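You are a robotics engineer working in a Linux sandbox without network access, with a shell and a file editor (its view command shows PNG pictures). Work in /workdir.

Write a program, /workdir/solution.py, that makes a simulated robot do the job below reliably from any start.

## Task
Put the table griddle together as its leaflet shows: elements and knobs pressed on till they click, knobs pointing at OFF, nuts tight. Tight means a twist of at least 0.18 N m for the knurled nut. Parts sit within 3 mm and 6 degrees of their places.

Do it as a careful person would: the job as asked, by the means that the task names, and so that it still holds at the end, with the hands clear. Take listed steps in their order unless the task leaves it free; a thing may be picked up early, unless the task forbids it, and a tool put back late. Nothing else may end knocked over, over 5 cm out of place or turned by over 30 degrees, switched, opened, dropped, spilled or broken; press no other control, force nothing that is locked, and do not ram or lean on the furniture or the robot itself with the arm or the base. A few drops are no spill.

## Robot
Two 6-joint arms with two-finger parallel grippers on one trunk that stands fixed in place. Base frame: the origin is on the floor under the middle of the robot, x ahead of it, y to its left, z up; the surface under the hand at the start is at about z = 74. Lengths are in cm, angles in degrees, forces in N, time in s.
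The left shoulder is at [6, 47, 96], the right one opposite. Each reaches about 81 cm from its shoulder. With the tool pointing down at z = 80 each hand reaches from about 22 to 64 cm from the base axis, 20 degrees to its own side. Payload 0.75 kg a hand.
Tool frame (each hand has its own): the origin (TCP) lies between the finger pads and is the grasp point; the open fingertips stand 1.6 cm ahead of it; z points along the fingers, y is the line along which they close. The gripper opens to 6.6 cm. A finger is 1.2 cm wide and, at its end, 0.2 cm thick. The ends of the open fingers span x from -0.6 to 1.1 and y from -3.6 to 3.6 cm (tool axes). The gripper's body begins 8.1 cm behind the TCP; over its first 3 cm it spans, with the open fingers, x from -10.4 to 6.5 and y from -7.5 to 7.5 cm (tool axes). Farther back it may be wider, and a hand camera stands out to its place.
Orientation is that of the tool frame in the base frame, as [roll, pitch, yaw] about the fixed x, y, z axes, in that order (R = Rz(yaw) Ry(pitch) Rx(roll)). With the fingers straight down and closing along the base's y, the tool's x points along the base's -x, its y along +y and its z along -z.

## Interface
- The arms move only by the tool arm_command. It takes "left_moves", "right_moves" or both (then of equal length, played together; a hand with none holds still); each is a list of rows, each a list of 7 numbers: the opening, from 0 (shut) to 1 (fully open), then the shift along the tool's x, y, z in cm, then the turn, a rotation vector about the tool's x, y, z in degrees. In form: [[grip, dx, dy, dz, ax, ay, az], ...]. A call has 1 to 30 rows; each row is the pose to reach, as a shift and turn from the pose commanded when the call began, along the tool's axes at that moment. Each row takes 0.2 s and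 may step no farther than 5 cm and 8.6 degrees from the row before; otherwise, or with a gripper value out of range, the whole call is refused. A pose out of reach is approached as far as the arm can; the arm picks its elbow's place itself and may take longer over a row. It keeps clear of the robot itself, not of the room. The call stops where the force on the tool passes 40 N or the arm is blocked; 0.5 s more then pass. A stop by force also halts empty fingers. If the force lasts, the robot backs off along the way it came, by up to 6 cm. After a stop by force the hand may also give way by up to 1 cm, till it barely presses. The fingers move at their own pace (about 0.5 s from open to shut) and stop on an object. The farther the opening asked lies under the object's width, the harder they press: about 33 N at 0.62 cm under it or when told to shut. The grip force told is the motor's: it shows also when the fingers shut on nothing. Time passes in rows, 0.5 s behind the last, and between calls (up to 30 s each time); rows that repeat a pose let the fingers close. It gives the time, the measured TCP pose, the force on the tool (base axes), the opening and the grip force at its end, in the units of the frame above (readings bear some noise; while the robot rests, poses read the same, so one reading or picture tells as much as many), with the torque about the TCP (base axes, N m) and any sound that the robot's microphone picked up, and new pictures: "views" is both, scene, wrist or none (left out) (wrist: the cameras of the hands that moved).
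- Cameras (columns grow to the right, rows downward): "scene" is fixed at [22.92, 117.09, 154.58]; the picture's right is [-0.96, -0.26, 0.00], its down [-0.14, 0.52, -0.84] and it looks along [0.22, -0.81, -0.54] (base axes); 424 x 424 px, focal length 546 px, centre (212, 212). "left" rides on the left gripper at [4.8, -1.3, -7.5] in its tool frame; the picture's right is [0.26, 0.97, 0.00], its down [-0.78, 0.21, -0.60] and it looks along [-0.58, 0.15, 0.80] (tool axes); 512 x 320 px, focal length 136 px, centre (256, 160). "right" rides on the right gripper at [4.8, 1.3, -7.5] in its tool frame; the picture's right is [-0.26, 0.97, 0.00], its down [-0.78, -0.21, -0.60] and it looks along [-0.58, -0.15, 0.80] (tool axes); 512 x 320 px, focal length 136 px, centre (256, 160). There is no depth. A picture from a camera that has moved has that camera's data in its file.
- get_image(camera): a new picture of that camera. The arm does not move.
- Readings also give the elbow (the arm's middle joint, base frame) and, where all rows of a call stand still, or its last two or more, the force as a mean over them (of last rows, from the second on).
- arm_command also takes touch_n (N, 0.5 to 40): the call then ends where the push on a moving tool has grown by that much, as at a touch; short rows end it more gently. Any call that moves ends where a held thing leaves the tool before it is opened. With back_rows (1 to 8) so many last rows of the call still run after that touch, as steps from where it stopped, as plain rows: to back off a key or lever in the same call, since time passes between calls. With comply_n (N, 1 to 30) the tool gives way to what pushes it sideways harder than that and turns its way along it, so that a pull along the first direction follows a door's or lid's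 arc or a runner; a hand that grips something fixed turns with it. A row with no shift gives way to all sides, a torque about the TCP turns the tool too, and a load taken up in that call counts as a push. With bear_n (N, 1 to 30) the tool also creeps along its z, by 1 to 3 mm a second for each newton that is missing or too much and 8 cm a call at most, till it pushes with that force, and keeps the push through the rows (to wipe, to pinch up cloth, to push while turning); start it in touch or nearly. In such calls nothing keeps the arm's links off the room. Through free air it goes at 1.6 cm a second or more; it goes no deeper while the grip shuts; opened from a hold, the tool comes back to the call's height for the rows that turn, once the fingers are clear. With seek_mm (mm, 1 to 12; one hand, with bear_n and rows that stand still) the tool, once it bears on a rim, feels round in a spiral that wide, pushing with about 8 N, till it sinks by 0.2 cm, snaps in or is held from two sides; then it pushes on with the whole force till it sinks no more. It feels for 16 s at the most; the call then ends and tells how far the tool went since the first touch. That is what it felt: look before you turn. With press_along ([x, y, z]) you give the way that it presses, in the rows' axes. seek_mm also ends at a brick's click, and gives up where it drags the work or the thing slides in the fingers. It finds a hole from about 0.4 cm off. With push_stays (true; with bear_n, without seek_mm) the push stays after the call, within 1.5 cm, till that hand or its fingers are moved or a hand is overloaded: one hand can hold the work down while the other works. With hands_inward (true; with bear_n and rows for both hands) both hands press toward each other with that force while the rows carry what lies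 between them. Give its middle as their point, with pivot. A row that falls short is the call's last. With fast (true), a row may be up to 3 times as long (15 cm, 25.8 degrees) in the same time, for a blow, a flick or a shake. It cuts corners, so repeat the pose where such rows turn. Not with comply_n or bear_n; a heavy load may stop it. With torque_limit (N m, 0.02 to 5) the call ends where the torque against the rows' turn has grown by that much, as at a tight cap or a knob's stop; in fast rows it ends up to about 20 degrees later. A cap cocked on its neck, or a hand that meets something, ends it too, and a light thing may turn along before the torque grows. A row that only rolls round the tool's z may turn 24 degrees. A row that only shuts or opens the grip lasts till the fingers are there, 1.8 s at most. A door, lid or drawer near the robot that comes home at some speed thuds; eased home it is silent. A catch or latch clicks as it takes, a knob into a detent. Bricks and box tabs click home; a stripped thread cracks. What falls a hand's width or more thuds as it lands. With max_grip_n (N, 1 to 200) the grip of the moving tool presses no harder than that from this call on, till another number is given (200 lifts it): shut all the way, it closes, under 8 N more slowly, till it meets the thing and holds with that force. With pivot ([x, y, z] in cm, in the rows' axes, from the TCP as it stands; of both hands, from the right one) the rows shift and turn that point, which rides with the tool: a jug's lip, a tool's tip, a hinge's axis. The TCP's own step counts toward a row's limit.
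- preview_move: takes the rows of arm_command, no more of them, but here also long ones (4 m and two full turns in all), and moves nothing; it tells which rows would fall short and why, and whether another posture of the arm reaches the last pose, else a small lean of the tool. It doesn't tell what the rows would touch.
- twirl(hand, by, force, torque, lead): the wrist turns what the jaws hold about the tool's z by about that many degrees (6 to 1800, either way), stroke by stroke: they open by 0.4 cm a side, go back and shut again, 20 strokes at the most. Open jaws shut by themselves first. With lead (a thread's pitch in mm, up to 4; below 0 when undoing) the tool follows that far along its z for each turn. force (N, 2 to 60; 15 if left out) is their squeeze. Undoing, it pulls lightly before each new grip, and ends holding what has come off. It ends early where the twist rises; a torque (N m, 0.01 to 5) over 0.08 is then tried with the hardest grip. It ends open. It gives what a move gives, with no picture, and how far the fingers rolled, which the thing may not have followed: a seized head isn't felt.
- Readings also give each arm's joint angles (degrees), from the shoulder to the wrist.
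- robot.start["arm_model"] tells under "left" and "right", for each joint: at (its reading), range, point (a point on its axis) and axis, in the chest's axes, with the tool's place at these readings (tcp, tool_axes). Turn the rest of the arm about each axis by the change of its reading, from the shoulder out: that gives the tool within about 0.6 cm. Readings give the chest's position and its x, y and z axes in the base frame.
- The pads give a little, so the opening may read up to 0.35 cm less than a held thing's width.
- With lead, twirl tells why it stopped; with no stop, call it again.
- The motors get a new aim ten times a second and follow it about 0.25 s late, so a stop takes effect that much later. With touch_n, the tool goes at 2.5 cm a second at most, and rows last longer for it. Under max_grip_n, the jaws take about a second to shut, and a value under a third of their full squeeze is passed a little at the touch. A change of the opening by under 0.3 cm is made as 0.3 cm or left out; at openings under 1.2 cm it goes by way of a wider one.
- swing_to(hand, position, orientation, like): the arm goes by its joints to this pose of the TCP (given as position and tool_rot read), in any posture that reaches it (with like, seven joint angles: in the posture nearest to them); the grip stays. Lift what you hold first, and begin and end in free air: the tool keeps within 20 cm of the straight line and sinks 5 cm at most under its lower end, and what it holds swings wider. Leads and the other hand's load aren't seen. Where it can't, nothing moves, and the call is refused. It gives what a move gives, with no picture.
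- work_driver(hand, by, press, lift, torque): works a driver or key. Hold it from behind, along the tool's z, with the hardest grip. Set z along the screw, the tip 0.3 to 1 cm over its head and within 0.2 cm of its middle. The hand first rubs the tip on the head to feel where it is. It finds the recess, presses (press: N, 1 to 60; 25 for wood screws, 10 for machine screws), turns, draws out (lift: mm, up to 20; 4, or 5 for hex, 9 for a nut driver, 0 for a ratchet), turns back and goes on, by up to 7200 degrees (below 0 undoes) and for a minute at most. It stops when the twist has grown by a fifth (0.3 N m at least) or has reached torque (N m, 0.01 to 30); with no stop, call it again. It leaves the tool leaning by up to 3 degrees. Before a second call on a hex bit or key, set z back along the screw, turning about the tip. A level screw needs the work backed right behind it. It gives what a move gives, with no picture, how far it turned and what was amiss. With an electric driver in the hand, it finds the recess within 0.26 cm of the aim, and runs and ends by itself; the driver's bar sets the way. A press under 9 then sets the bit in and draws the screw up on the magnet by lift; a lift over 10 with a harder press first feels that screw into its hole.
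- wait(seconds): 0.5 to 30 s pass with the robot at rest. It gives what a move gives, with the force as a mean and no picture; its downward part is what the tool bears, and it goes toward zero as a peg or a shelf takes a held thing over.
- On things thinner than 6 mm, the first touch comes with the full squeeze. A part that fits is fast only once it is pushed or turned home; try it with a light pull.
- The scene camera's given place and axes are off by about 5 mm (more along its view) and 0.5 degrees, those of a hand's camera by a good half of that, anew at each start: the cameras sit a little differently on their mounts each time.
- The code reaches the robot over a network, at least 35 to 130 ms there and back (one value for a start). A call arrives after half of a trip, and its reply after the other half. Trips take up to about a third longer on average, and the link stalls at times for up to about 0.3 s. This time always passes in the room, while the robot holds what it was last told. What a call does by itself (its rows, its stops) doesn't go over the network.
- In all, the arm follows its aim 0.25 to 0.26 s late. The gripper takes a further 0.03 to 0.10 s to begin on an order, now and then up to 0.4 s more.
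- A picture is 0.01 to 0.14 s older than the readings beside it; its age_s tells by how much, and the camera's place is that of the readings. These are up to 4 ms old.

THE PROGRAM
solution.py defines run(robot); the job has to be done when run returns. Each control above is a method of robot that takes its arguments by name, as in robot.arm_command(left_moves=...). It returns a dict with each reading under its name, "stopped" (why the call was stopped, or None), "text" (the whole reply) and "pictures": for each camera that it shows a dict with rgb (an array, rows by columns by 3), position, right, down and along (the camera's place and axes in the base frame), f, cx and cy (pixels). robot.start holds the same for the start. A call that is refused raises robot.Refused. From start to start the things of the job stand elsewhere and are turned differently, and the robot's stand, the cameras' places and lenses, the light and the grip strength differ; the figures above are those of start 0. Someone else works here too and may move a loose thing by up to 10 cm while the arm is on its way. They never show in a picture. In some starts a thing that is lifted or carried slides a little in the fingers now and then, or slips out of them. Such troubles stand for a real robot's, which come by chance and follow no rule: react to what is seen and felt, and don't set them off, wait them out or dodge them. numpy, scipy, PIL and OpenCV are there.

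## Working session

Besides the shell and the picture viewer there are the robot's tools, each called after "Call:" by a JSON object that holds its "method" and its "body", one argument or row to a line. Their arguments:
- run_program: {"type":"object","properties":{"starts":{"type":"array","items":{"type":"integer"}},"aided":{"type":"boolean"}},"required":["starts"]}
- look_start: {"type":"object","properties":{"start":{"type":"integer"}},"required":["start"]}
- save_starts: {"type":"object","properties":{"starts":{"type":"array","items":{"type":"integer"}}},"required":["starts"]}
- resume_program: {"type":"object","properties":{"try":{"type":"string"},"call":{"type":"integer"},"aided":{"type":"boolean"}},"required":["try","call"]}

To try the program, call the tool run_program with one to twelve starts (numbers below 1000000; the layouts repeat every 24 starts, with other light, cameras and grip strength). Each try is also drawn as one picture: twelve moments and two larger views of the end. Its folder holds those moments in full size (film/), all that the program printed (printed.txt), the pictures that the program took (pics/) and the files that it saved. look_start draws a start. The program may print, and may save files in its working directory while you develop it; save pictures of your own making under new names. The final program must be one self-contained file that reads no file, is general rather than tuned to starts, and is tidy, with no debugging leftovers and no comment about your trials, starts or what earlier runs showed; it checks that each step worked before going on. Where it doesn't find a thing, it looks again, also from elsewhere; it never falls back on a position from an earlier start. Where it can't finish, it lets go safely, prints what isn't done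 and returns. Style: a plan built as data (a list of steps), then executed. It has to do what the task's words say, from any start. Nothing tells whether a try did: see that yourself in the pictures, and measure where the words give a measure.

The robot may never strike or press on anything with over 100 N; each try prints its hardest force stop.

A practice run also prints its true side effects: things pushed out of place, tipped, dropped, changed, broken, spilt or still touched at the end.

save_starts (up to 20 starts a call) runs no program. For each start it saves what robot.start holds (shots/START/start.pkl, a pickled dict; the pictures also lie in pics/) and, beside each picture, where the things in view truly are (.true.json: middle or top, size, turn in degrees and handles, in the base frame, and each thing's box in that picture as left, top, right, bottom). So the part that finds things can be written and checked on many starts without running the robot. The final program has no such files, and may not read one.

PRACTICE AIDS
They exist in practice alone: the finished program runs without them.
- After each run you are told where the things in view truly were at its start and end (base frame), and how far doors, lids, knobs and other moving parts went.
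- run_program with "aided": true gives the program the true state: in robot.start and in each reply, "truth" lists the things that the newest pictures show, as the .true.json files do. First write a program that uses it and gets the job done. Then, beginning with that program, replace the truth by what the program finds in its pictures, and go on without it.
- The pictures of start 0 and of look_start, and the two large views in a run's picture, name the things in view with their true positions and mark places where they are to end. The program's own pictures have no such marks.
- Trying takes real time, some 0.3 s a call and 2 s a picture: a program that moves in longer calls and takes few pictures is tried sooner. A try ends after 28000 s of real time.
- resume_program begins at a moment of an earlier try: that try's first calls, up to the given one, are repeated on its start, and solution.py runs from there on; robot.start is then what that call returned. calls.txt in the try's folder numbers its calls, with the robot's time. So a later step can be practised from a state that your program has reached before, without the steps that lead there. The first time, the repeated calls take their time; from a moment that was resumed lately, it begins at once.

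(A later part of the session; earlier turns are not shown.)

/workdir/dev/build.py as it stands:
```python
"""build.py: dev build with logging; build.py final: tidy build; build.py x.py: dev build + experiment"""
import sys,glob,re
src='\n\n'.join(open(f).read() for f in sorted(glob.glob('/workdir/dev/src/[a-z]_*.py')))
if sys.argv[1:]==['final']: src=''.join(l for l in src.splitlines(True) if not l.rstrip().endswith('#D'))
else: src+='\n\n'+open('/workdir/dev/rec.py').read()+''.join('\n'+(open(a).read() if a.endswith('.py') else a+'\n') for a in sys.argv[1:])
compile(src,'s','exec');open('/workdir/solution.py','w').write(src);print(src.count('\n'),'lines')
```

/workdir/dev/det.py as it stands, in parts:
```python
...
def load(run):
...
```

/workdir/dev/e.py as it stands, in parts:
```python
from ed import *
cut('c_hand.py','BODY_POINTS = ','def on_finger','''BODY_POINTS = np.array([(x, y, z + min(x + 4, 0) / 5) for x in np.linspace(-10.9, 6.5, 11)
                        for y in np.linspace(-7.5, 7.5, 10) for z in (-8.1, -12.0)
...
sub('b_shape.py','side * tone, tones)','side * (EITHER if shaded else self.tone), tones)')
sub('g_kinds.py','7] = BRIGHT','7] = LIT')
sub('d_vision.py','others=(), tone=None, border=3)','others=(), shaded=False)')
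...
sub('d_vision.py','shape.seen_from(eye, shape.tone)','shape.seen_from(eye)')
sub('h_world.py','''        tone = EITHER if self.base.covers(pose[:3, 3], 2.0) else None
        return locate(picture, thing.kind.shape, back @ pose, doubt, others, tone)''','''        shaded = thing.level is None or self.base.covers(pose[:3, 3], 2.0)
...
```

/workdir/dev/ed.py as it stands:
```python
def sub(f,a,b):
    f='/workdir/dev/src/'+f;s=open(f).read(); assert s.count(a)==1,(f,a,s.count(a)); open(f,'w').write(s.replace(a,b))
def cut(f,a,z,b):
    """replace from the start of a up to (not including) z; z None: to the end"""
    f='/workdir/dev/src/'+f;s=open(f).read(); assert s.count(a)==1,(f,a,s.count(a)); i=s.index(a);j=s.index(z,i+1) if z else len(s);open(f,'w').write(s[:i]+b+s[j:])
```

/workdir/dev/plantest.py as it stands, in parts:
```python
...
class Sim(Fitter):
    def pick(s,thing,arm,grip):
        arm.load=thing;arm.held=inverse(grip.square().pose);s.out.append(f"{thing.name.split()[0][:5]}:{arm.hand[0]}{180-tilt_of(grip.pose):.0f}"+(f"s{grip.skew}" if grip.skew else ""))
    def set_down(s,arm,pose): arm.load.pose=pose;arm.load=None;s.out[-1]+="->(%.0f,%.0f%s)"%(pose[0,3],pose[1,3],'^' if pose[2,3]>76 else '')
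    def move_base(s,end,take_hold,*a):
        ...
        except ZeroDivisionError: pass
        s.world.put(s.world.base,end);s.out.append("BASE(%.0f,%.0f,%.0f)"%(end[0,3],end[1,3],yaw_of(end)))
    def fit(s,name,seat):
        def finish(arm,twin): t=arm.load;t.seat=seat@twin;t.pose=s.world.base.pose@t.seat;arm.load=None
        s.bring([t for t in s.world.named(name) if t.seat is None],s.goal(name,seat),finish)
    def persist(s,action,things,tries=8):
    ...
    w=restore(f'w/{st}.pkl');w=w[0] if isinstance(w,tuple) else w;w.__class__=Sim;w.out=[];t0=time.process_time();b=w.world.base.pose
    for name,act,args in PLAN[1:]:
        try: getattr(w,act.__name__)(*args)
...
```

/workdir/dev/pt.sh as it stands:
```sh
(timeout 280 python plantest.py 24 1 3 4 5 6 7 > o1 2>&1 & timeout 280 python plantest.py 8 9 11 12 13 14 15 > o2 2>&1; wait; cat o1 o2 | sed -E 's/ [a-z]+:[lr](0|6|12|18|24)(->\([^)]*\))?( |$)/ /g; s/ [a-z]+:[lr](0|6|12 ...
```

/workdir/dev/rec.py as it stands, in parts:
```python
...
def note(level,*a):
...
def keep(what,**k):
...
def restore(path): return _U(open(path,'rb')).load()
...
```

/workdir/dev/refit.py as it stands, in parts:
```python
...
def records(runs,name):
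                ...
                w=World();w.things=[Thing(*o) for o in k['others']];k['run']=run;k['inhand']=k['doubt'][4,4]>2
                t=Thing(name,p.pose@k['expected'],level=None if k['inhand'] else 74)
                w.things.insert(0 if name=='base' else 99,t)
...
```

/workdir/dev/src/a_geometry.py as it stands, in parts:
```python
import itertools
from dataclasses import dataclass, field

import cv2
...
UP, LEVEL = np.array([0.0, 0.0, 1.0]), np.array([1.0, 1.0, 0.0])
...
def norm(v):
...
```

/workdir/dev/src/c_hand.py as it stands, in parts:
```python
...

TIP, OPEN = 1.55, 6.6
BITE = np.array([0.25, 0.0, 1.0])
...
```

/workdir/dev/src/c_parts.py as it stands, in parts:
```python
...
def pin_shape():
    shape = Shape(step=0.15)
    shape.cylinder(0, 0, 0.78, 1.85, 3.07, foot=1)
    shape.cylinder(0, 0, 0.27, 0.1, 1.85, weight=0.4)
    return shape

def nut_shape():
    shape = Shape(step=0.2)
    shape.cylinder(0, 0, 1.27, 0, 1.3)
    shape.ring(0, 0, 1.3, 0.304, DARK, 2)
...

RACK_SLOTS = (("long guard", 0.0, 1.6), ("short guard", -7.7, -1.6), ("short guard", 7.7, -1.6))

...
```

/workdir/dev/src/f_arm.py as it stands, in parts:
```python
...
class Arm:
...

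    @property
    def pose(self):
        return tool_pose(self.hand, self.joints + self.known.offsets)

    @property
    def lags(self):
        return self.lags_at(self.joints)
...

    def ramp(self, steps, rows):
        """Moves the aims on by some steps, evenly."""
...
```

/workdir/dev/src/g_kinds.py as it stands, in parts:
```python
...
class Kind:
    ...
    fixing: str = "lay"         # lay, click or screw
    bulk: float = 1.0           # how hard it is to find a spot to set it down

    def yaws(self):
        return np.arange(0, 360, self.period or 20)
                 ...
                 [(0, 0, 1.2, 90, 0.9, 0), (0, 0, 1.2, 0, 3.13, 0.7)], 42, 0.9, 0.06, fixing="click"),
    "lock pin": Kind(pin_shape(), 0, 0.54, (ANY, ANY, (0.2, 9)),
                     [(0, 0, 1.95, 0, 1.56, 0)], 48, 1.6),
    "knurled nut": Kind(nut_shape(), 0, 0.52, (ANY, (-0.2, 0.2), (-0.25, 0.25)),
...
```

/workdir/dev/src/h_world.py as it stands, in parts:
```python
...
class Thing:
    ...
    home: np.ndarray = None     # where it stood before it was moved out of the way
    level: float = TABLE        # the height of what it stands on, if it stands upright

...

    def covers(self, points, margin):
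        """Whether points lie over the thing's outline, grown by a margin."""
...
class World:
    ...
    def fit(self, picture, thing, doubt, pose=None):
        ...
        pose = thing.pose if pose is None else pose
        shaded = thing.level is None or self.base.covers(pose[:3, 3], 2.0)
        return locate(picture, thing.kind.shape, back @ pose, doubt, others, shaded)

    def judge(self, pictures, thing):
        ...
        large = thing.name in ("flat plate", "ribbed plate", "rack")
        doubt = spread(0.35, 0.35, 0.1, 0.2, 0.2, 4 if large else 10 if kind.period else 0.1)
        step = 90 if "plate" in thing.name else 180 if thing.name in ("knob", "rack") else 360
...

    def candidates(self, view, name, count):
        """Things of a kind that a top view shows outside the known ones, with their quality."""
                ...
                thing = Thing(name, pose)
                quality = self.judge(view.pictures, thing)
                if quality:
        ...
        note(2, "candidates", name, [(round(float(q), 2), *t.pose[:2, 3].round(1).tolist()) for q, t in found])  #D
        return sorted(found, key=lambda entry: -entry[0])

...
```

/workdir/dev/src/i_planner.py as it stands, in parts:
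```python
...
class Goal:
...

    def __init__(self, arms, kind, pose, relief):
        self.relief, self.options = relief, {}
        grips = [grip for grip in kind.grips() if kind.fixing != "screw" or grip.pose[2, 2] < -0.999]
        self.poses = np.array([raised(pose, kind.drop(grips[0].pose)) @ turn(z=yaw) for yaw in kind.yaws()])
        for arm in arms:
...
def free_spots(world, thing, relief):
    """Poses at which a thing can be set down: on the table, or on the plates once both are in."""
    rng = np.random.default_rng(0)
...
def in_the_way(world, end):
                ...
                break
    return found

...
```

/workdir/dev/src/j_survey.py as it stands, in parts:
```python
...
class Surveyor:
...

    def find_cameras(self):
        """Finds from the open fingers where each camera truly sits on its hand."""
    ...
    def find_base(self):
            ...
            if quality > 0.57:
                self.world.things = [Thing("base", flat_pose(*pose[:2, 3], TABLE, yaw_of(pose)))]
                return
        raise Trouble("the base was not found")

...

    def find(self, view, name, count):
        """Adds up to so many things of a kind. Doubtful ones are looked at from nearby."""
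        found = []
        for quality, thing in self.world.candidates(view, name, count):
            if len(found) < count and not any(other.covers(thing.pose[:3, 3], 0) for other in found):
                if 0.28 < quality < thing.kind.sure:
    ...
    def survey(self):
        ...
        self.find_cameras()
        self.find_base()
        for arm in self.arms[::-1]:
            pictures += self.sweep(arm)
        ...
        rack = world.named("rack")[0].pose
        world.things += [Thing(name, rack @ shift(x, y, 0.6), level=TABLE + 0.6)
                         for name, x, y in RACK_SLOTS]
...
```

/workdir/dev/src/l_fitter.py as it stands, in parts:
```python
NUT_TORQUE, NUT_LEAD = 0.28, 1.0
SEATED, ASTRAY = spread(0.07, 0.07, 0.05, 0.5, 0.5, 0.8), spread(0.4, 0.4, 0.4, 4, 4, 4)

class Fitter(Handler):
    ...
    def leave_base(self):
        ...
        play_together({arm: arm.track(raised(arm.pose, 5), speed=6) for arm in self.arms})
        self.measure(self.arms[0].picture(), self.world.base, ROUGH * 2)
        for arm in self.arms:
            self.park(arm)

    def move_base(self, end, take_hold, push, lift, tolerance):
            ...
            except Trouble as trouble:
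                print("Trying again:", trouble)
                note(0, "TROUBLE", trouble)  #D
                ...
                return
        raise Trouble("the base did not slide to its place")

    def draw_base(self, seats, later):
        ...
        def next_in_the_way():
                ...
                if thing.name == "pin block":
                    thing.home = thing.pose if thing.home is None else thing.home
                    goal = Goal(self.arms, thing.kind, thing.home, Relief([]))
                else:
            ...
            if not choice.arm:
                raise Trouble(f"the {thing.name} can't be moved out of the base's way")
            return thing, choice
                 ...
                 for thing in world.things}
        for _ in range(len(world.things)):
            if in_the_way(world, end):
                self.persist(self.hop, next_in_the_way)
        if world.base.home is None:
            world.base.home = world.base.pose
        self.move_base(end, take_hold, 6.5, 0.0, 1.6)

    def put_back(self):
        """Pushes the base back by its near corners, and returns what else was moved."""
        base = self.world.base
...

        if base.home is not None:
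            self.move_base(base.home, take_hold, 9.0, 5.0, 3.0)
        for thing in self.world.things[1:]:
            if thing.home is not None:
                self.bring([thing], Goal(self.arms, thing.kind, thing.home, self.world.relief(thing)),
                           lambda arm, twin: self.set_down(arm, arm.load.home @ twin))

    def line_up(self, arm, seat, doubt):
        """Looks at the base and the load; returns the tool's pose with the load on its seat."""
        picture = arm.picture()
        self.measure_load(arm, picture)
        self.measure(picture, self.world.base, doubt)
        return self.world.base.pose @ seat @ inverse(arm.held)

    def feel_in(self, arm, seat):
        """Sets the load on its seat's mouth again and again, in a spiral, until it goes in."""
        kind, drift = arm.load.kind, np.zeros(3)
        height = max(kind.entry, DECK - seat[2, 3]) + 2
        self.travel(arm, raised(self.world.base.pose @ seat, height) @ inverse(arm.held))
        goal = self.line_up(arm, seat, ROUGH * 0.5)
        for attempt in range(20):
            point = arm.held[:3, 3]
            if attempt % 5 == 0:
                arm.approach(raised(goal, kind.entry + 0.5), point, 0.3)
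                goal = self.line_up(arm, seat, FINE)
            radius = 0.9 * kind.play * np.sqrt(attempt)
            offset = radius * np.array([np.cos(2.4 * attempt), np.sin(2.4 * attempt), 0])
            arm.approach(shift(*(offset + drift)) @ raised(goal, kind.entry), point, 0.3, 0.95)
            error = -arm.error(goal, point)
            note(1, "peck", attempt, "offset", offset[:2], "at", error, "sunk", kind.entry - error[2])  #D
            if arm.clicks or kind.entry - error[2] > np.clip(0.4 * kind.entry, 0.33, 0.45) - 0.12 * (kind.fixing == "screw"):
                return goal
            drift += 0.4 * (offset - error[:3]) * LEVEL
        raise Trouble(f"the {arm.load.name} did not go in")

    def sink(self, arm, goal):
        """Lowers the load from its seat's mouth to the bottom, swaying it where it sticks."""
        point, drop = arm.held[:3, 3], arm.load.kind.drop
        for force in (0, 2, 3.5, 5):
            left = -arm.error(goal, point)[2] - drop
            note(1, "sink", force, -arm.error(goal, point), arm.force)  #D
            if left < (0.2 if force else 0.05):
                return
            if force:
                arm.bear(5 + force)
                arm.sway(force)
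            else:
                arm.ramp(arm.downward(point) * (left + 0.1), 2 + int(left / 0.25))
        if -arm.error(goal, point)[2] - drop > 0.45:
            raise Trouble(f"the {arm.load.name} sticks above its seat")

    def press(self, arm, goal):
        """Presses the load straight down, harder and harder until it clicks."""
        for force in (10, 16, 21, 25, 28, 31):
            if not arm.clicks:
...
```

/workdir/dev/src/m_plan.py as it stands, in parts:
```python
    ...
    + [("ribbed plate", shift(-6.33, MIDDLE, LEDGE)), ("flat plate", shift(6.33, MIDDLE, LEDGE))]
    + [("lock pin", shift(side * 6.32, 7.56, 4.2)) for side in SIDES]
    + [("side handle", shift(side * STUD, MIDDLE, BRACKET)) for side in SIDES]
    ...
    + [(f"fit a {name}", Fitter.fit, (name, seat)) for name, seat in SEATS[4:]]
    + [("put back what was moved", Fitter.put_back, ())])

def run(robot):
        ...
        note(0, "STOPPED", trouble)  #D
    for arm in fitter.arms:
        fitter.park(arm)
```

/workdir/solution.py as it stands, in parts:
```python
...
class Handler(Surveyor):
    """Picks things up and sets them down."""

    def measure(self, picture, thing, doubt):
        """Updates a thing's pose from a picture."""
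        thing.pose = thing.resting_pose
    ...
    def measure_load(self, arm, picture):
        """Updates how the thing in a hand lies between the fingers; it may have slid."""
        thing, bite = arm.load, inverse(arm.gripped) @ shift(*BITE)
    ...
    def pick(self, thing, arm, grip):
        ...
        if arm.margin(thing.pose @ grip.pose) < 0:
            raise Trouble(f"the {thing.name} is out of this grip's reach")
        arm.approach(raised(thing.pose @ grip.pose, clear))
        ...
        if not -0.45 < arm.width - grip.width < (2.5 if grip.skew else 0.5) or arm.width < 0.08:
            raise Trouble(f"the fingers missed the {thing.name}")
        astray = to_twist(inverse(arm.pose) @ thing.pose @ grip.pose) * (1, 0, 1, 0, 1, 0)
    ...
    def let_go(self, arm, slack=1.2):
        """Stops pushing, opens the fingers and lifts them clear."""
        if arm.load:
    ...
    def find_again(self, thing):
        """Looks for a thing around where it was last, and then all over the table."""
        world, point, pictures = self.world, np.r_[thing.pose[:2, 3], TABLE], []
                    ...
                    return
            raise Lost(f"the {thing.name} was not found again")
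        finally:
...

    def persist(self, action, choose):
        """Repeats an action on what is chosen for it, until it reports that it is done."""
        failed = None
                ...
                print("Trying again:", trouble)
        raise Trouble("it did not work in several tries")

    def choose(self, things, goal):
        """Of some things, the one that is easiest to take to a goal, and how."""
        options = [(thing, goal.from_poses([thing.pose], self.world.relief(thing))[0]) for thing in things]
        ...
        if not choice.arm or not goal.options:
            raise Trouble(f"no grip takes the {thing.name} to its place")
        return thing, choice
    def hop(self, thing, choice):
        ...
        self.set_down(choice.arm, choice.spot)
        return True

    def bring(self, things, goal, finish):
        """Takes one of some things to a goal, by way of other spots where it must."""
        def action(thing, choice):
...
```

```bash
cd /workdir/dev && python - <<'E'
from ed import *
sub('c_parts.py','''    shape.cylinder(0, 0, 0.78, 1.85, 3.07, foot=1)
    shape.cylinder(0, 0, 0.27, 0.1, 1.85, weight=0.4)''','''    shape.cylinder(0, 0, 0.78, 1.72, 3.15, foot=1, chamfer=0.12)
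    shape.cylinder(0, 0, 0.27, 0.2, 1.72, weight=0.4)''')
sub('g_kinds.py','[(0, 0, 1.95, 0, 1.56, 0)], 48, 1.6),','[(0, 0, 2.05, 0, 1.56, 0)], 48, 1.7, rim=1.75),')
sub('m_plan.py','7.56, 4.2)','7.56, 4.1)')
E
python build.py; cat > t.py <<'E'
from refit import *
def ev(R,name,shape,lab):
    KINDS[name].shape=shape;o={0:[],1:[]}
    for p,w,t,k in R:
        f=w.fit(p,t,k['doubt']);tw=to_twist(inverse(k['expected'])@f.pose)
        o[int(k['inhand'])].append((f.quality,f.surprise,tw[2]))
    print(lab,*[np.mean(o[i],axis=0).round(3).tolist() for i in (0,1)],flush=True)
R=[r for r in records(['023'],'knurled nut') if r[3]['q']>0.45];print(len(R))
for r,c,h in ((1.27,0,1.3),(1.27,.06,1.3),(1.27,.1,1.3),(1.3,.1,1.3),(1.24,0,1.3),(1.24,0.06,1.3),(1.2,0,1.3)):
    s=Shape(step=0.2);s.cylinder(0,0,r,0,h,chamfer=c);s.ring(0,0,h,0.304,DARK,2);ev(R,'knurled nut',s,(r,c,h))
R=[r for r in records(['023'],'knob') if r[3]['q']>0.45][::3];print(len(R))
for r,c,h in ((1.7,0,.9),(1.7,.1,.9),(1.7,.2,.9),(1.7,.1,1.0)):
    s=Shape(DARK,0.2);s.cylinder(0,0,r,0,h,foot=1,chamfer=c);s.box(-0.45, 0.45, -1.565, 1.565, h, 2.33);s.rect(-0.157, 0.157, 0.27, 1.47, 2.4, BRIGHT, 2);ev(R,'knob',s,(r,c,h))
E
timeout 400 python t.py
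```

```text
2201 lines
5
(1.27, 0, 1.3) [0.596, 1.0, -0.144] [0.74, 1.278, -0.067]
(1.27, 0.06, 1.3) [0.566, 1.448, 0.155] [0.71, 1.994, 0.056]
(1.27, 0.1, 1.3) [0.53, 2.536, 0.327] [0.668, 3.447, 0.149]
(1.3, 0.1, 1.3) [0.554, 1.693, 0.208] [0.713, 2.413, 0.071]
(1.24, 0, 1.3) [0.587, 0.851, 0.003] [0.736, 1.303, -0.015]
(1.24, 0.06, 1.3) [0.554, 2.393, 0.289] [0.702, 3.094, 0.105]
(1.2, 0, 1.3) [0.576, 1.853, 0.206] [0.736, 2.305, 0.074]
19
(1.7, 0, 0.9) [0.78, 0.796, -0.026] [0.826, 1.402, -0.022]
(1.7, 0.1, 0.9) [0.711, 1.048, 0.071] [0.79, 0.824, 0.017]
(1.7, 0.2, 0.9) [0.671, 0.826, -0.003] [0.766, 1.098, -0.007]
(1.7, 0.1, 1.0) [0.719, 0.945, 0.038] [0.776, 0.881, 0.007]
```

```bash
cd /workdir/dev && python - <<'E'
from ed import *
sub('c_parts.py','shape.cylinder(0, 0, 1.27, 0, 1.3)','shape.cylinder(0, 0, 1.25, 0, 1.3)')
sub('a_geometry.py','import itertools\n','import itertools\nfrom contextlib import suppress\n')
# ---- kinds
sub('g_kinds.py','''    bulk: float = 1.0           # how hard it is to find a spot to set it down
''','''    bulk: float = 1.0           # how hard it is to find a spot to set it down
    toppled: tuple = ()         # the postures in which it may lie after a fall
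''')
sub('g_kinds.py','''Kind(pin_shape(), 0, 0.54, (ANY, ANY, (0.2, 9)),
                     [(0, 0, 2.05, 0, 1.56, 0)], 48, 1.7, rim=1.75),''','''Kind(pin_shape(), 0, 0.57, (ANY, ANY, (0.2, 9)),
                     [(0, 0, 2.05, 0, 1.56, 0), (-0.4, 0, 2.05, 0, 1.56, 6)], 48, 1.7, rim=1.75,
                     toppled=[shift(-2.4, 0, 0.78) @ turn(y=90)]),''')
# ---- world: postures
cut('h_world.py','    level: float = TABLE','    def covers','''    # How it is raised and tilted from standing on the table; None while that is not known.
    posture: np.ndarray = field(default_factory=shift)

    @property
    def kind(self):
        return KINDS[self.name]

    @property
    def resting_pose(self):
        if self.posture is None:
            return self.pose
        level = self.pose @ inverse(self.posture)
        return flat_pose(*level[:2, 3], TABLE, yaw_of(level)) @ self.posture

''')
sub('h_world.py','''        shaded = thing.level is None or self.base.covers(pose[:3, 3], 2.0)
''','''        shaded = thing.posture is None or self.base.covers(pose[:3, 3], 2.0)
        if thing.posture is not None:
            doubt = moved_spread(inverse(thing.posture), doubt)
''')
sub('h_world.py','''        doubt = spread(0.35, 0.35, 0.1, 0.2, 0.2, 4 if large else 10 if kind.period else 0.1)''',
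'''        turns = kind.period or tilt_of(thing.pose) > 45
        doubt = spread(0.35, 0.35, 0.1, 0.2, 0.2, 4 if large else 10 if turns else 0.1)''')
cut('h_world.py','    def candidates','                quality = self.judge','''    def candidates(self, view, name, count, posture):
        """Things of a kind that a top view shows outside the known ones, with their quality."""
        kind, found = KINDS[name], []
        span = 90 if "plate" in name else 360 if tilt_of(posture) else kind.period
        known = [thing for thing in self.things
                 if carry(thing.pose, thing.kind.shape.samples[:, :3])[:, 2].mean() > TABLE + posture[2, 3] - 0.8
                 and (posture[2, 3] < FLOOR or thing.kind.bulk < 6 and thing is not self.base)]
        for pose, _ in itertools.islice(view.guesses(kind.shape, span, posture), 300):
            sure = [thing for quality, thing in found if quality > kind.sure]
            if len(found) >= (count + 1 if len(sure) >= count else count + 6):
                break
            if (self.in_work_area(carry(pose, kind.shape.samples[:, :3]), -0.7).all()
                    and (posture[2, 3] < FLOOR or self.base.covers(pose[:3, 3], 0))
                    and not any(thing.covers(pose[:3, 3], 0.5) for thing in known + sure)):
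                thing = Thing(name, pose, posture=posture)
''')
sub('h_world.py','''        known = [thing for thing in self.things
                 if carry(thing.pose, thing.kind.shape.samples[:, :3])[:, 2].mean() > TABLE + posture[2, 3] - 0.8
                 and (posture[2, 3] < FLOOR or thing.kind.bulk < 6 and thing is not self.base)]
''','''        on_table = posture[2, 3] < FLOOR
        known = self.things if on_table else self.named(name)
''')
sub('h_world.py','(posture[2, 3] < FLOOR or self.base.covers','(on_table or self.base.covers')
# ---- survey
sub('j_survey.py','''    def find(self, view, name, count):
        """Adds up to so many things of a kind. Doubtful ones are looked at from nearby."""
        found = []
        for quality, thing in self.world.candidates(view, name, count):
''','''    def find(self, view, name, count, postures=(np.eye(4),)):
        """Adds up to so many things of a kind. Doubtful ones are looked at from nearby."""
        found = []
        candidates = [entry for posture in postures for entry in self.world.candidates(view, name, count, posture)]
        for quality, thing in sorted(candidates, key=lambda entry: -entry[0]):
''')
sub('h_world.py','        return sorted(found, key=lambda entry: -entry[0])','        return found')
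sub('j_survey.py','level=TABLE + 0.6)','posture=shift(z=0.6))')
sub('j_survey.py','''                self.world.things = [Thing("base", flat_pose(*pose[:2, 3], TABLE, yaw_of(pose)))]
                return
        raise Trouble("the base was not found")''','''                return flat_pose(*pose[:2, 3], TABLE, yaw_of(pose))
        raise Impasse("the base was not found")''')
sub('j_survey.py','''        self.find_base()
''','''        world.things = [Thing("base", self.find_base())]
''')
# ---- arm
sub('f_arm.py','''    def ramp(self''','''    def arrive(self, pose, clear):
        """Approaches a pose, and again if the first time leaves the fingers off their place."""
        drift = np.zeros(3)
        for _ in range(3):
            self.approach(shift(*drift) @ pose, clear=clear)
            error = self.error(pose, BITE)[:3]
            if norm(error) > 1.0:
                raise Trouble("the hand does not get to its place")
            if norm(error * (0.5, 0.5, 1)) < 0.17:
                return
            drift += 0.4 * error

    def ramp(self''')
E
cat > src/k_skills.py <<'E'
# --------------------------------------------------------------------------------------
# Handling the things.
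# --------------------------------------------------------------------------------------

ROUGH = spread(0.6, 0.6, 0.2, 0.4, 0.4, 6)
FINE = spread(0.15, 0.15, 0.12, 0.4, 0.4, 1.5)
ASTRAY = spread(0.4, 0.4, 0.3, 4, 4, 4)
IN_HAND = spread(0.1, 0.05, 0.08, 0.7, 1.8, 1.0)
SLID = spread(0.5, 0.1, 0.4, 1.0, 8, 2)


class Handler(Surveyor):
    """Picks things up and sets them down."""

    def measure(self, picture, thing, doubt):
        """Updates a thing's pose from a picture."""
        thing.pose = thing.resting_pose
        fit = self.world.fit(picture, thing, doubt)
        logfit(self, picture, thing, doubt, fit)  #D
        if fit.quality < thing.kind.sure - 0.08:
            raise Missing(thing)
        self.world.put(thing, picture.pose @ fit.pose)

    def measure_load(self, arm, picture):
        """Updates how the thing in a hand lies between the fingers; it may have slid."""
        thing, bite = arm.load, inverse(arm.gripped) @ shift(*BITE)
        if arm.width < EMPTY:
            raise Trouble(f"the {thing.name} slipped out of the fingers")
        thing.pose = arm.pose @ arm.gripped
        near, far = (self.world.fit(picture, thing, moved_spread(bite, doubt)) for doubt in (IN_HAND, SLID))
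        outline = Outline(picture, thing.kind.shape, near.pose)
        moved = np.sum((picture.project(carry(far.pose, outline.points)) - outline.pixels) * outline.normals, axis=1)
        slid = (far.quality > max(near.quality + 0.08, thing.kind.sure) and far.surprise < 3.5
                and np.mean(moved ** 2) > 3)
        if far.quality > near.quality + 0.06: note(1, "SLID", slid, near.quality, far.quality, np.mean(moved ** 2) ** .5, far.surprise, to_twist(inverse(thing.pose) @ picture.pose @ far.pose))  #D
        fit = far if slid else near
        logfit(self, picture, thing, moved_spread(bite, SLID if slid else IN_HAND), fit)  #D
        if fit.quality > thing.kind.sure - 0.12:
            arm.held = inverse(arm.pose) @ picture.pose @ fit.pose
        if slid:
            arm.gripped = arm.held

    def absent(self, pictures, point, radius):
        """The loose things near a point that the pictures should show, but don't."""
        found = []
        for thing in self.world.things:
            if (thing.posture is not None and thing.kind.bites and "guard" not in thing.name
                    and norm((thing.pose[:3, 3] - point)[:2]) < radius):
                fits = [self.world.fit(picture, thing, ROUGH) for picture in pictures]
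                note(2, "roll call", thing.name, [(round(f.quality, 2), round(float(f.share), 2), round(norm(f.pose[:3, 3]))) for f in fits])  #D
                if max(fit.share for fit in fits) > 0.7 and max(fit.quality for fit in fits) < 0.33:
                    found.append(thing)
        return found

    def pick(self, thing, arm, grip):
        note(0, "pick", thing.name, arm.hand, thing.pose[:3, 3], "lean", 180 - tilt_of(grip.pose), "skew", grip.skew, arm.joints_at(thing.pose @ grip.pose))  #D
        wide = max(grip.opening, 4.5)
        clear = self.lift_needed(arm, thing.pose @ grip.pose, wide, 0.6)
        self.travel(arm, raised(thing.pose @ grip.pose, clear + 3), wide)
        self.measure(arm.picture(), thing, ROUGH)
        arm.mishaps.append(thing.pose @ grip.pose)
        if arm.margin(thing.pose @ grip.pose) < 0:
            raise Trouble(f"the {thing.name} is out of this grip's reach")
        arm.approach(raised(thing.pose @ grip.pose, clear))
        self.measure(arm.picture(), thing, FINE)
        arm.opening = grip.opening
        arm.arrive(thing.pose @ grip.pose, max(clear - 0.4, 0))
        arm.grip(0)
        note(1, "gripped", arm.width, "of", grip.width, to_twist(inverse(arm.pose) @ thing.pose @ grip.pose))  #D
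        if abs(arm.width - grip.width) > 0.45 or arm.width < EMPTY:
            raise Trouble(f"the fingers missed the {thing.name}")
        astray = to_twist(inverse(arm.pose) @ thing.pose @ grip.pose) * (1, 0, 1, 0, 1, 0)
        arm.held = arm.gripped = from_twist(astray) @ inverse(grip.square().pose)
        arm.load, arm.origin, arm.clicks = thing, arm.pose @ arm.held, 0
        thing.seat = thing.posture = None
        arm.move(raised(arm.pose, 2.5), speed=4)
        self.measure_load(arm, arm.picture())
        arm.mishaps.pop()

    def let_go(self, arm, slack=1.2):
        """Stops pushing, opens the fingers and lifts them clear."""
        if arm.load:
            arm.load.pose = arm.pose @ arm.held
        arm.ramp(arm.joints - arm.lags.mean(axis=0) - arm.aim, 2)
        arm.grip(arm.width + slack)
        arm.load = None
        arm.move(raised(arm.pose, self.lift_needed(arm, arm.pose, arm.opening, 1.5)), speed=6)

    def set_down(self, arm, pose):
        thing = arm.load
        note(0, "set down", thing.name, pose[:3, 3], yaw_of(pose))  #D
        self.travel(arm, raised(pose, 3.5) @ inverse(arm.held))
        picture = arm.picture()
        self.measure_load(arm, picture)
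        for other in self.absent([picture], pose[:3, 3], 13) if pose is not arm.origin else ():
            raise Missing(other)
        arm.approach(pose @ inverse(arm.held), arm.held[:3, 3], 0.4, 0.4)
        note(1, "landed", (arm.pose @ arm.held - pose)[:3, 3])  #D
        if (arm.pose @ arm.held - pose)[2, 3] > 0.7:
            arm.mishaps.append(arm.pose)
            raise Trouble(f"something lies under the {thing.name}")
        self.let_go(arm)
        thing.posture = shift(z=pose[2, 3] - TABLE)
        arm.grip(OPEN)
        self.measure(arm.picture(), thing, FINE * 4)

    def empty_hands(self):
        """Sets down what the hands hold, where it came from if that can be, and lifts them clear."""
        for arm in self.arms:
            if arm.load:
                arm.grip(0)
            if arm.load and arm.width > EMPTY:
                arm.move(raised(arm.pose, 3), speed=4)
                relief = self.world.relief(arm.load)
                spots = list(free_spots(self.world, arm.load, relief))
                if tilt_of(arm.origin) < 5 and not self.world.base.covers(arm.origin[:3, 3], 0):
                    spots = [arm.origin]
                costs = grip_costs(arm, spots, [Grip(inverse(arm.held), arm.width)], relief)[:, 0]
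                costs += [0.05 * norm((spot - arm.pose)[:3, 3]) for spot in spots]
                self.set_down(arm, spots[costs.argmin()])
            elif arm.load or self.lift_needed(arm, arm.pose, arm.width, 0.5):
                self.let_go(arm)

    def search(self, thing):
        """Looks for a thing around where it was last, and then all over the table."""
        world, point, pictures = self.world, np.r_[thing.pose[:2, 3], TABLE], []
        near, far = sorted(self.arms, key=lambda arm: norm(point - SHOULDERS[arm.hand]))
        levels = (0, FLOOR, DECK) if world.base.covers(point, 6) else (0,)
        postures = [raised(posture, level) for level in levels for posture in (np.eye(4), *thing.kind.toppled)]
        world.things.remove(thing)
        try:
            for arm, roll in ((None, 0), (near, None), (far, None), (near, 70), (far, 70)):
                pictures += self.sweep(arm, roll) if arm else filter(
                    None, [self.view(near, point, 24, roll) for roll in (-50, 50)])
                for found in self.find(TopView(pictures), thing.name, 1, postures) if pictures else ():
                    thing.pose, thing.posture = found.pose, found.posture
                    world.things.remove(found)
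                    note(0, "FOUND", thing.name, thing.pose[:3, 3], tilt_of(thing.pose))  #D
                    return
            raise Impasse(f"the {thing.name} was not found again")
        finally:
            world.things.append(thing)

    def find_again(self, thing):
        """Finds out where a thing is now."""
        world = self.world
        if thing is world.base:
            world.put(thing, self.find_base())
            for picture in self.overview(thing.pose[:3, 3]):
                self.measure(picture, thing, ROUGH * 4)
        elif thing.posture is None and world.base.covers(thing.pose[:3, 3], 1):
            try:
                for picture, doubt in zip(self.close_looks(thing.middle), (ASTRAY, FINE * 4)):
                    self.measure(picture, thing, doubt)
            except Missing:
                self.search(thing)
        elif "guard" in thing.name:
            rack = world.named("rack")[0]
            before = inverse(rack.pose)
            self.search(rack)
            for other in world.things:
                if "guard" in other.name and other.seat is None:
                    other.pose, other.posture = rack.pose @ before @ other.pose, shift(z=RACK_FLOOR)
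        else:
            self.search(thing)

    def persist(self, action, choose):
        """Repeats an action on what is chosen for it, until it reports that it is done."""
        doubtful = []
        for _ in range(10):
            try:
                while doubtful:
                    self.empty_hands()
                    self.find_again(doubtful[-1])
                    doubtful.pop()
                thing, choice = choose()
                doubtful = [thing]
                if action(thing, choice):
                    return
                doubtful = []
            except Impasse:
                raise
            except Trouble as trouble:
                note(0, "TROUBLE", trouble)  #D
                print("Trying again:", trouble)
                if isinstance(trouble, Missing) and trouble.thing not in doubtful:
                    doubtful.append(trouble.thing)
        raise Impasse("it did not work in several tries")

    def choose(self, things, goal):
        """Of some things, the one that is easiest to take to a goal, and how."""
        things = [thing for thing in things if thing.posture is None] or things
        options = [(thing, goal.from_poses([thing.pose], self.world.relief(thing))[0]) for thing in things]
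        least = min([costs[0] for _, costs in goal.options.values()], default=np.inf)
        if min(choice.cost for _, choice in options) > least + HOP_COST and "guard" not in things[0].name:
            options += [(thing, choose_hop(self.arms, self.world, thing, goal)) for thing in things]
        note(1, "choose", least, [(round(float(c.cost), 1), c.arm and c.arm.hand) for _, c in options])  #D
        thing, choice = min(options, key=lambda option: option[1].cost)
        if not choice.arm or not goal.options:
            raise Impasse(f"no grip takes the {thing.name} to its place")
        return thing, choice

    def hop(self, thing, choice):
        self.pick(thing, choice.arm, choice.grip)
        if thing.home is None:
            thing.home = flat_pose(*choice.arm.origin[:2, 3], TABLE, yaw_of(choice.arm.origin) - choice.grip.skew)
        self.set_down(choice.arm, choice.spot)
        return True

    def bring(self, things, make_goal, finish):
        """Takes one of some things to a goal, by way of other spots where it must."""
        def action(thing, choice):
            if choice.spot is not None:
                return not self.hop(thing, choice)
            self.pick(thing, choice.arm, choice.grip)
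            goal = make_goal()
            twin = grip_costs(choice.arm, goal.poses, [choice.grip], goal.relief, 0.2).argmin()
            choice.arm.mishaps.append(goal.poses[twin] @ choice.grip.pose)
            finish(choice.arm, turn(z=thing.kind.yaws()[twin]))
            choice.arm.mishaps.pop()
            return True
        self.persist(action, lambda: self.choose(things, make_goal()))
E
python - <<'E'
from ed import *
sub('c_hand.py','TIP, OPEN = 1.55, 6.6','TIP, OPEN, EMPTY = 1.55, 6.6, 0.08')
sub('c_parts.py','RACK_SLOTS = ','RACK_FLOOR = 0.6\nRACK_SLOTS = ')
sub('j_survey.py','rack @ shift(x, y, 0.6), posture=shift(z=0.6))','rack @ shift(x, y, RACK_FLOOR), posture=shift(z=RACK_FLOOR))')
sub('j_survey.py','''    def find_cameras(self):''','''    def overview(self, point):
        """A picture of the table around a point from each hand."""
        pictures = [self.view(arm, point + (0, 9 * arm.side, 0), 27) for arm in self.arms]
        return [picture for picture in pictures if picture]

    def find_cameras(self):''')
sub('h_world.py','''    @property
    def resting_pose''','''    @property
    def middle(self):
        return carry(self.pose, self.kind.shape.samples[:, :3].mean(axis=0))

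    @property
    def resting_pose''')
sub('l_fitter.py','SEATED, ASTRAY = spread(0.07, 0.07, 0.05, 0.5, 0.5, 0.8), spread(0.4, 0.4, 0.4, 4, 4, 4)','SEATED = spread(0.07, 0.07, 0.05, 0.5, 0.5, 0.8)')
sub('l_fitter.py','''        self.measure(self.arms[0].picture(), self.world.base, ROUGH * 2)
        for arm in self.arms:
            self.park(arm)
''','''        picture = self.arms[0].picture()
        for arm in self.arms:
            self.park(arm)
        try:
            self.measure(picture, self.world.base, ROUGH * 2)
        except Missing:
            self.find_again(self.world.base)
''')
sub('l_fitter.py','''                    thing.home = thing.pose if thing.home is None else thing.home
                    goal = Goal(self.arms, thing.kind, thing.home, Relief([]))''','''                    goal = Goal(self.arms, thing.kind, thing.pose if thing.home is None else thing.home, Relief([]))''')
sub('l_fitter.py','''raise Trouble(f"the {thing.name} can't be moved out''','''raise Impasse(f"the {thing.name} can't be moved out''')
sub('l_fitter.py','''        for _ in range(len(world.things)):
            if in_the_way(world, end):
                self.persist(self.hop, next_in_the_way)
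''','''        for _ in range(len(world.things)):
            if not in_the_way(world, end):
                self.review(end[:3, 3])
            if not in_the_way(world, end):
                break
            self.persist(self.hop, next_in_the_way)
''')
sub('k_skills.py','''    def persist(self''','''    def review(self, point):
        """Looks over the things around a point, and finds those again that have been moved."""
        for thing in self.absent(self.overview(point), point, 32):
            self.find_again(thing)

    def persist(self''')
cut('l_fitter.py','''        if base.home is not None:
            self.move_base''','    def line_up','''        if base.home is not None:
            self.move_base(base.home, take_hold, 9.0, 5.0, 3.0)

    def return_block(self):
        """Takes the pin block back to where it stood, or just short of the base."""
        block = self.world.named("pin block")[0]
        if block.home is not None:
            relief, outline = self.world.relief(block), block.kind.shape.samples[:, :3]
            spots = [shift(-x) @ block.home for x in (0, 1, 2, 3)]
            spots = [spot for margin in (2.0, 1.0) for spot in spots if relief.depth(spot, outline, margin) < 0.05]
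            if not spots:
                raise Impasse("the pin block's place is not free")
            self.bring([block], lambda: Goal(self.arms, block.kind, spots[0], relief, [0]),
                       lambda arm, twin: self.set_down(arm, spots[0] @ twin))

''')
sub('l_fitter.py','''"""Pushes the base back by its near corners, and returns what else was moved."""''','''"""Pushes the base back by its near corners."""''')
sub('l_fitter.py','def put_back(self)','def return_base(self)')
sub('l_fitter.py','''                return
        raise Trouble("the base did not slide to its place")''','''                return True
        return False''')
sub('l_fitter.py','''        self.move_base(end, take_hold, 6.5, 0.0, 1.6)''','''        if not self.move_base(end, take_hold, 6.5, 0.0, 1.6):
            raise Impasse("the base did not slide to its place")''')
sub('l_fitter.py','''        if base.home is not None:
            self.move_base(base.home, take_hold, 9.0, 5.0, 3.0)''','''        if base.home is not None and not self.move_base(base.home, take_hold, 9.0, 5.0, 3.0):
            print("The base did not slide all the way back.")''')
sub('m_plan.py','''[("put back what was moved", Fitter.put_back, ())])''','''[("push the base back", Fitter.return_base, ()),
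       ("put the pin block back", Fitter.return_block, ())])''')
sub('i_planner.py','''    def __init__(self, arms, kind, pose, relief):''','''    def __init__(self, arms, kind, pose, relief, yaws=None):''')
sub('i_planner.py','for yaw in kind.yaws()])','for yaw in yaws or kind.yaws()])')
cut('l_fitter.py','    def feel_in',None,'''    def feel_in(self, arm, seat):
        """Sets the load on its seat's mouth again and again, in a spiral, until it goes in."""
        kind, drift = arm.load.kind, np.zeros(3)
        height = max(kind.entry, DECK - seat[2, 3]) + 2
        self.travel(arm, raised(self.world.base.pose @ seat, height) @ inverse(arm.held))
        goal = self.line_up(arm, seat, ROUGH * 0.5)
        for attempt in range(20):
            point = arm.held[:3, 3]
            if attempt % 5 == 0:
                arm.approach(raised(goal, kind.entry + 0.5), point, 0.3)
                goal = self.line_up(arm, seat, FINE)
            radius = 0.9 * kind.play * np.sqrt(attempt)
            offset = radius * np.array([np.cos(2.4 * attempt), np.sin(2.4 * attempt), 0])
            arm.approach(shift(*(offset + drift)) @ raised(goal, kind.entry), point, 0.3, 0.95)
            error = -arm.error(goal, point)
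            enough = min(kind.bed, kind.entry - kind.drop(inverse(arm.held)) - 0.1)
            note(1, "peck", attempt, "offset", offset[:2], "at", error, "sunk", kind.entry - error[2], "of", enough)  #D
            if arm.clicks or kind.entry - error[2] > enough and norm(error[:2]) < 0.22 + radius:
                return goal
            drift += 0.4 * (offset - error[:3]) * LEVEL
        raise Trouble(f"the {arm.load.name} did not go in")

    def sink(self, arm, goal):
        """Lowers the load from its seat's mouth to the bottom, swaying it where it sticks."""
        point, drop = arm.held[:3, 3], arm.load.kind.drop(inverse(arm.held))
        for force in (0, 2, 3.5, 5):
            left = -arm.error(goal, point)[2] - drop
            note(1, "sink", force, -arm.error(goal, point), "drop", drop, arm.force)  #D
            if left < (0.2 if force else 0.05):
                return
            if force:
                arm.bear(4 + force)
                arm.sway(force)
            else:
                arm.ramp(arm.downward(point) * (left + 0.1), 2 + int(left / 0.25))
        if -arm.error(goal, point)[2] - drop > 0.45:
            raise Trouble(f"the {arm.load.name} sticks above its seat")

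    def press(self, arm, goal):
        """Presses the load straight down, harder and harder until it clicks."""
        for force in (10, 16, 21, 25, 28, 31):
            if not arm.clicks:
                arm.bear(force)
                note(1, "press", force, -arm.error(goal, BITE)[:3], arm.force)  #D
        if not arm.clicks:
            raise Trouble(f"the {arm.load.name} did not click")

    def screw(self, arm, goal):
        """Spins the nut down until it takes the full twist and turns no farther."""
        goal = raised(goal, 0.1)
        for _ in range(10):
            if arm.load or arm.width < 2 or norm(arm.error(goal, UP)[:3]) > 0.5:
                self.let_go(arm)
                arm.move(raised(goal, 2.8), opening=4.2)
                arm.fix_aim()
                arm.arrive(goal, 1.5)
            reply = self.robot.twirl(hand=arm.hand, by=720, force=60, torque=NUT_TORQUE, lead=NUT_LEAD)
            arm.read(reply)
            arm.lose_aim()
            arm.opening = arm.width
            note(1, "twirl", -arm.error(goal, UP), arm.width)  #D
            if "torque" in (reply["stopped"] or "") and reply["fingers rolled"] < 45:
                return
        raise Impasse("the nut does not get tight")

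    def check(self, arm, thing, seat):
        """Looks whether a part that was let go sits on its seat; in doubt, from more sides."""
        base, gains = self.world.base, []
        arm.grip(OPEN)
        for roll in (None, 0, 80, -80):
            picture = arm.picture() if roll is None else self.view(arm, thing.middle, 15, roll)
            if picture is None:
                continue
            self.measure(picture, base, FINE * 9)
            if not roll or not gains:
                offset, doubt, gains = np.eye(4), ASTRAY, []
            seated = self.world.fit(picture, thing, SEATED, base.pose @ seat)
            astray = self.world.fit(picture, thing, doubt, base.pose @ seat @ offset)
            offset, doubt = inverse(base.pose @ seat) @ picture.pose @ astray.pose, astray.covariance + SEATED
            gains.append(astray.quality - seated.quality)
            middle = carry(inverse(thing.pose), thing.middle)
            near = (norm((carry(offset, middle) - middle) * (1, 1, 0.6)) < 0.24
                    and norm(to_twist(offset)[3:6 if thing.kind.period else 5]) < 4)
            note(0, "CHECK", thing.name, "seated", seated.quality, "astray", astray.quality, "share", seated.share, carry(offset, middle) - middle, to_twist(offset)[3:], near)  #D
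            keep("fit", n=picture.n, name=thing.name, pose=astray.pose)  #D
            if seated.quality > thing.kind.sure - 0.12 and (near or np.mean(gains) < 0.03):
                thing.pose, thing.seat = base.pose @ seat, seat
                return
        thing.pose = base.pose @ seat @ offset
        raise (Trouble if thing.kind.fixing == "lay" else Impasse)(f"the {thing.name} does not sit right")

    def fit(self, name, seat):
        """Fits one more part of a kind."""
        def finish(arm, twin):
            thing = arm.load
            fasten = {"lay": self.sink, "click": self.press, "screw": self.screw}[thing.kind.fixing]
            fasten(arm, self.feel_in(arm, seat @ twin))
            self.let_go(arm, 0.6)
            self.check(arm, thing, seat @ twin)
        loose = [thing for thing in self.world.named(name) if thing.seat is None]
        self.bring(loose, lambda: self.goal(name, seat), finish)
''')
sub('g_kinds.py','''    def yaws(self):''','''    @property
    def bed(self):
        """How far it has to sink at its seat's mouth to show that it is going in."""
        return 0.33 if self.fixing == "screw" else np.clip(0.4 * self.entry, 0.33, 0.45)

    def yaws(self):''')
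sub('m_plan.py','''    for arm in fitter.arms:
        fitter.park(arm)''','''        with suppress(Trouble, robot.Refused):
            fitter.empty_hands()
    for arm in fitter.arms:
        with suppress(Trouble, robot.Refused):
            if arm.load:
                fitter.let_go(arm)
            fitter.park(arm)''')
open('rec.py','a').write('''
def logfit(self,picture,thing,doubt,fit):
    note(2, "measure", thing.name, "q", fit.quality, "share", fit.share, "surprise", fit.surprise, to_twist(inverse(thing.pose) @ picture.pose @ fit.pose), "sd", np.sqrt(np.diag(fit.covariance)))
    keep("fit", n=picture.n, name=thing.name, pose=fit.pose, q=fit.quality, expected=inverse(picture.pose) @ thing.pose, doubt=doubt, cam=picture.pose, hand=picture.hand, mount=[a.known.mount for a in self.arms], width=[a.width for a in self.arms], others=[(t.name, t.pose) for t in self.world.things if t is not thing])
''')
s=open('refit.py').read().replace("level=None if k['inhand'] else 74","posture=None if k['inhand'] else np.eye(4)");open('refit.py','w').write(s)
s=open('plantest.py').read()
s=s.replace("arm.load=thing;","arm.load=thing;arm.origin=thing.pose;").replace("s.goal(name,seat),finish","lambda:s.goal(name,seat),finish").replace('yaw_of(end)))\n','yaw_of(end)));return True\n    def review(s,p): pass\n')
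s=s.replace("    for name,act,args in PLAN[1:]:","""    for a in w.arms: a.mishaps=[];a.friction=LAGS.copy()
    for t in w.world.things:
        if not hasattr(t,'posture'): t.posture=shift(z=.6*('guard' in t.name))
    for name,act,args in PLAN[1:]:""")
open('plantest.py','w').write(s)
E
sed -i 's/24 1 3 4 5 6 7 >/24 1 2 3 4 5 6 7 16 >/; s/8 9 11 12 13 14 15 >/8 9 10 11 12 13 14 15 17 >/; s/280/560/g' pt.sh
python build.py && sh pt.sh
```

```text
2352 lines
24 (55,4,-94) cpu 15 picks 30 BASE(45,-2,-60) ceram:r30 heati:r30 heati:r30 BASE(39,-9,-90) flat:l36 side:l42s-14->(40,-12^) knurl:l42->(42,-10^) BASE(55,4,-94) 
1 (53,1,92) cpu 19 picks 29 BASE(38,-4,115) short:r0 BASE(53,1,92) 
2 (52,-0,-86) cpu 17 picks 30 BASE(34,-4,-85) ceram:r42s28->(51,-15) short:r30 BASE(52,-0,-86) 
3 (55,-11,90) cpu 18 picks 30 BASE(39,-9,120) ceram:r36s-42->(55,-30) ribbe:l42 knob:r12 !!the base is out of reach!! !!no grip takes the pin block to its place!!
4 (52,10,-92) cpu 18 picks 31 BASE(39,3,-65) ceram:r30 heati:r36 BASE(34,-6,-90) knurl:l30->(37,-8^) BASE(52,10,-92) 
5 (50,-10,-90) cpu 15 picks 29 BASE(34,-9,-90) ceram:r36->(49,-21) flat:l30 side:l42s42->(36,-14^) knurl:l36->(40,-8^) BASE(50,-10,-90) 
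6 (52,-2,-95) cpu 24 picks 29 BASE(39,-3,-65) knurl:l36->(40,9^) knurl:l42->(44,-10^) long:r30 BASE(52,-2,-95) 
7 (55,4,-91) cpu 20 picks 30 greas:l30->(66,28) BASE(41,0,-80) ceram:r36s55->(61,-22) heati:r36 BASE(39,-4,-90) lock:r42->(45,-12^) knurl:l30->(41,-8^) short:r36 greas:l30 BASE(55,4,-91) 
16 (55,-5,-89) cpu 18 picks 30 BASE(39,-6,-90) ceram:r42s-42->(55,-19) flat:l30 knurl:l30->(40,-6^) short:r30 BASE(55,-5,-89) 
8 (57,-6,-97) cpu 14 picks 31 BASE(39,-8,-90) ceram:r30s28->(55,-21) flat:l30 knurl:l36->(42,-9^) BASE(57,-6,-97) 
9 (53,-1,-90) cpu 15 picks 28 BASE(37,-4,-75) knurl:l36->(41,-8^) BASE(53,-1,-90) 
10 (51,9,-92) cpu 20 picks 32 BASE(34,8,-90) ceram:r42s-14->(58,-14) heati:l24s-55->(51,22) BASE(35,-3,-85) short:r30 BASE(51,9,-92) 
11 (58,6,-88) cpu 14 picks 32 knob:r30->(53,-25) BASE(44,3,-65) heati:r42 BASE(39,-6,-90) flat:l30 lock:l42 knurl:l30->(51,21) knurl:l36->(41,-10^) short:r30 BASE(58,6,-88) 
12 (52,-0,-92) cpu 19 picks 32 BASE(37,-3,-75) ceram:r36s-14->(58,-16) short:r0 BASE(52,-0,-92) 
13 (54,0,-91) cpu 15 picks 28 BASE(38,-4,-75) side:l36s-14->(40,-8^) knurl:l36->(42,-8^) BASE(54,0,-91) 
14 (55,4,95) cpu 17 picks 30 BASE(43,2,110) ceram:r30 knurl:l30->(54,30) short:r30 knob:l36 BASE(55,4,95) 
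15 (56,-5,-93) cpu 20 picks 29 pin:l36->(69,15) BASE(39,-9,-90) ceram:r30s-14->(55,-21) flat:l36 knurl:l30->(41,-6^) BASE(56,-5,-93) pin:l36->(35,-12)
17 (51,9,-86) cpu 31 picks 30 BASE(41,4,-60) ceram:r30 ceram:r36s-42->(33,-9) heati:r42 heati:r30 BASE(34,-6,-90) side:l36s55->(36,-10^) BASE(51,9,-86) 
```

```bash
cd /workdir/dev && L=1 timeout 200 python plantest.py 3 | grep -a "hold\|work pose"; cat > t.py <<'E'
from lib import *
w=restore('w/3.pkl');w=w[0] if isinstance(w,tuple) else w
for arm in w.arms:
    arm.mishaps=[]
    grips=Kind(None,bites=[(14.4*arm.side,10.15,3.8,45*arm.side,1.7,0)],lean=42).grips()
    for p in (flat_pose(39,-9,74,120),flat_pose(50,-10,74,100),flat_pose(55,-11,74,90)):
        print(arm.hand,carry(p,(14.4*arm.side,10.15,3.8)),grip_costs(arm,[p],grips).round(1))
E
python t.py
```

```text
work pose [39. -9.] 120.0 25.16 21.56 20.63 26.39
hold left 1.99 [13.35  4.2   5.52] 24.0
hold right 0.03 [-13.35   4.2    5.3 ] 0.0
work pose [39. -9.] 120.0 16.18 16.18 16.18 16.18
hold left inf [14.4  10.15  4.64] 42.0
left [23.01 -1.6  77.8 ] [[inf 3.9 1.4 0.8 0.5 0.7 1.7 inf inf inf inf inf inf inf inf inf inf inf inf inf inf inf inf 0.9 0.2 0.2 0.5 1.3 inf inf]]
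left [37.5   2.42 77.8 ] [[inf inf inf inf inf 1.6 1.2 1.1 0.9 0.7 0.6 0.5 0.6 1.  1.  1.1 0.8 0.3 0.1 0.  0.  0.1 0.1 0.3 1.6 inf inf inf inf inf]]
left [44.85  3.4  77.8 ] [[inf inf inf inf inf inf inf inf inf inf inf inf inf 4.  inf inf 1.8 0.2 0.  0.  0.1 0.3 1.2 inf inf inf inf inf inf inf]]
right [ 37.41 -26.55  77.8 ] [[0.7 0.5 0.3 0.3 0.2 0.1 0.1 0.  0.  0.  0.  0.  0.  0.  0.1 0.6 0.6 0.6 0.5 0.5 0.5 0.4 0.4 0.4 0.3 0.3 0.2 0.2 0.2 0.3]]
right [ 42.5  -25.94  77.8 ] [[inf 0.7 0.7 0.4 0.1 0.  0.  0.  0.  0.  0.  0.  0.1 0.2 0.4 1.  1.  1.  0.9 0.9 0.8 0.7 0.6 0.5 0.4 0.5 0.6 0.7 0.7 inf]]
right [ 44.85 -25.4   77.8 ] [[inf 2.  1.5 0.5 0.1 0.  0.  0.  0.  0.  0.  0.1 0.2 0.6 2.3 2.4 1.9 1.9 1.9 1.8 1.6 1.4 1.1 0.9 0.7 0.6 0.9 1.7 3.8 inf]]
```

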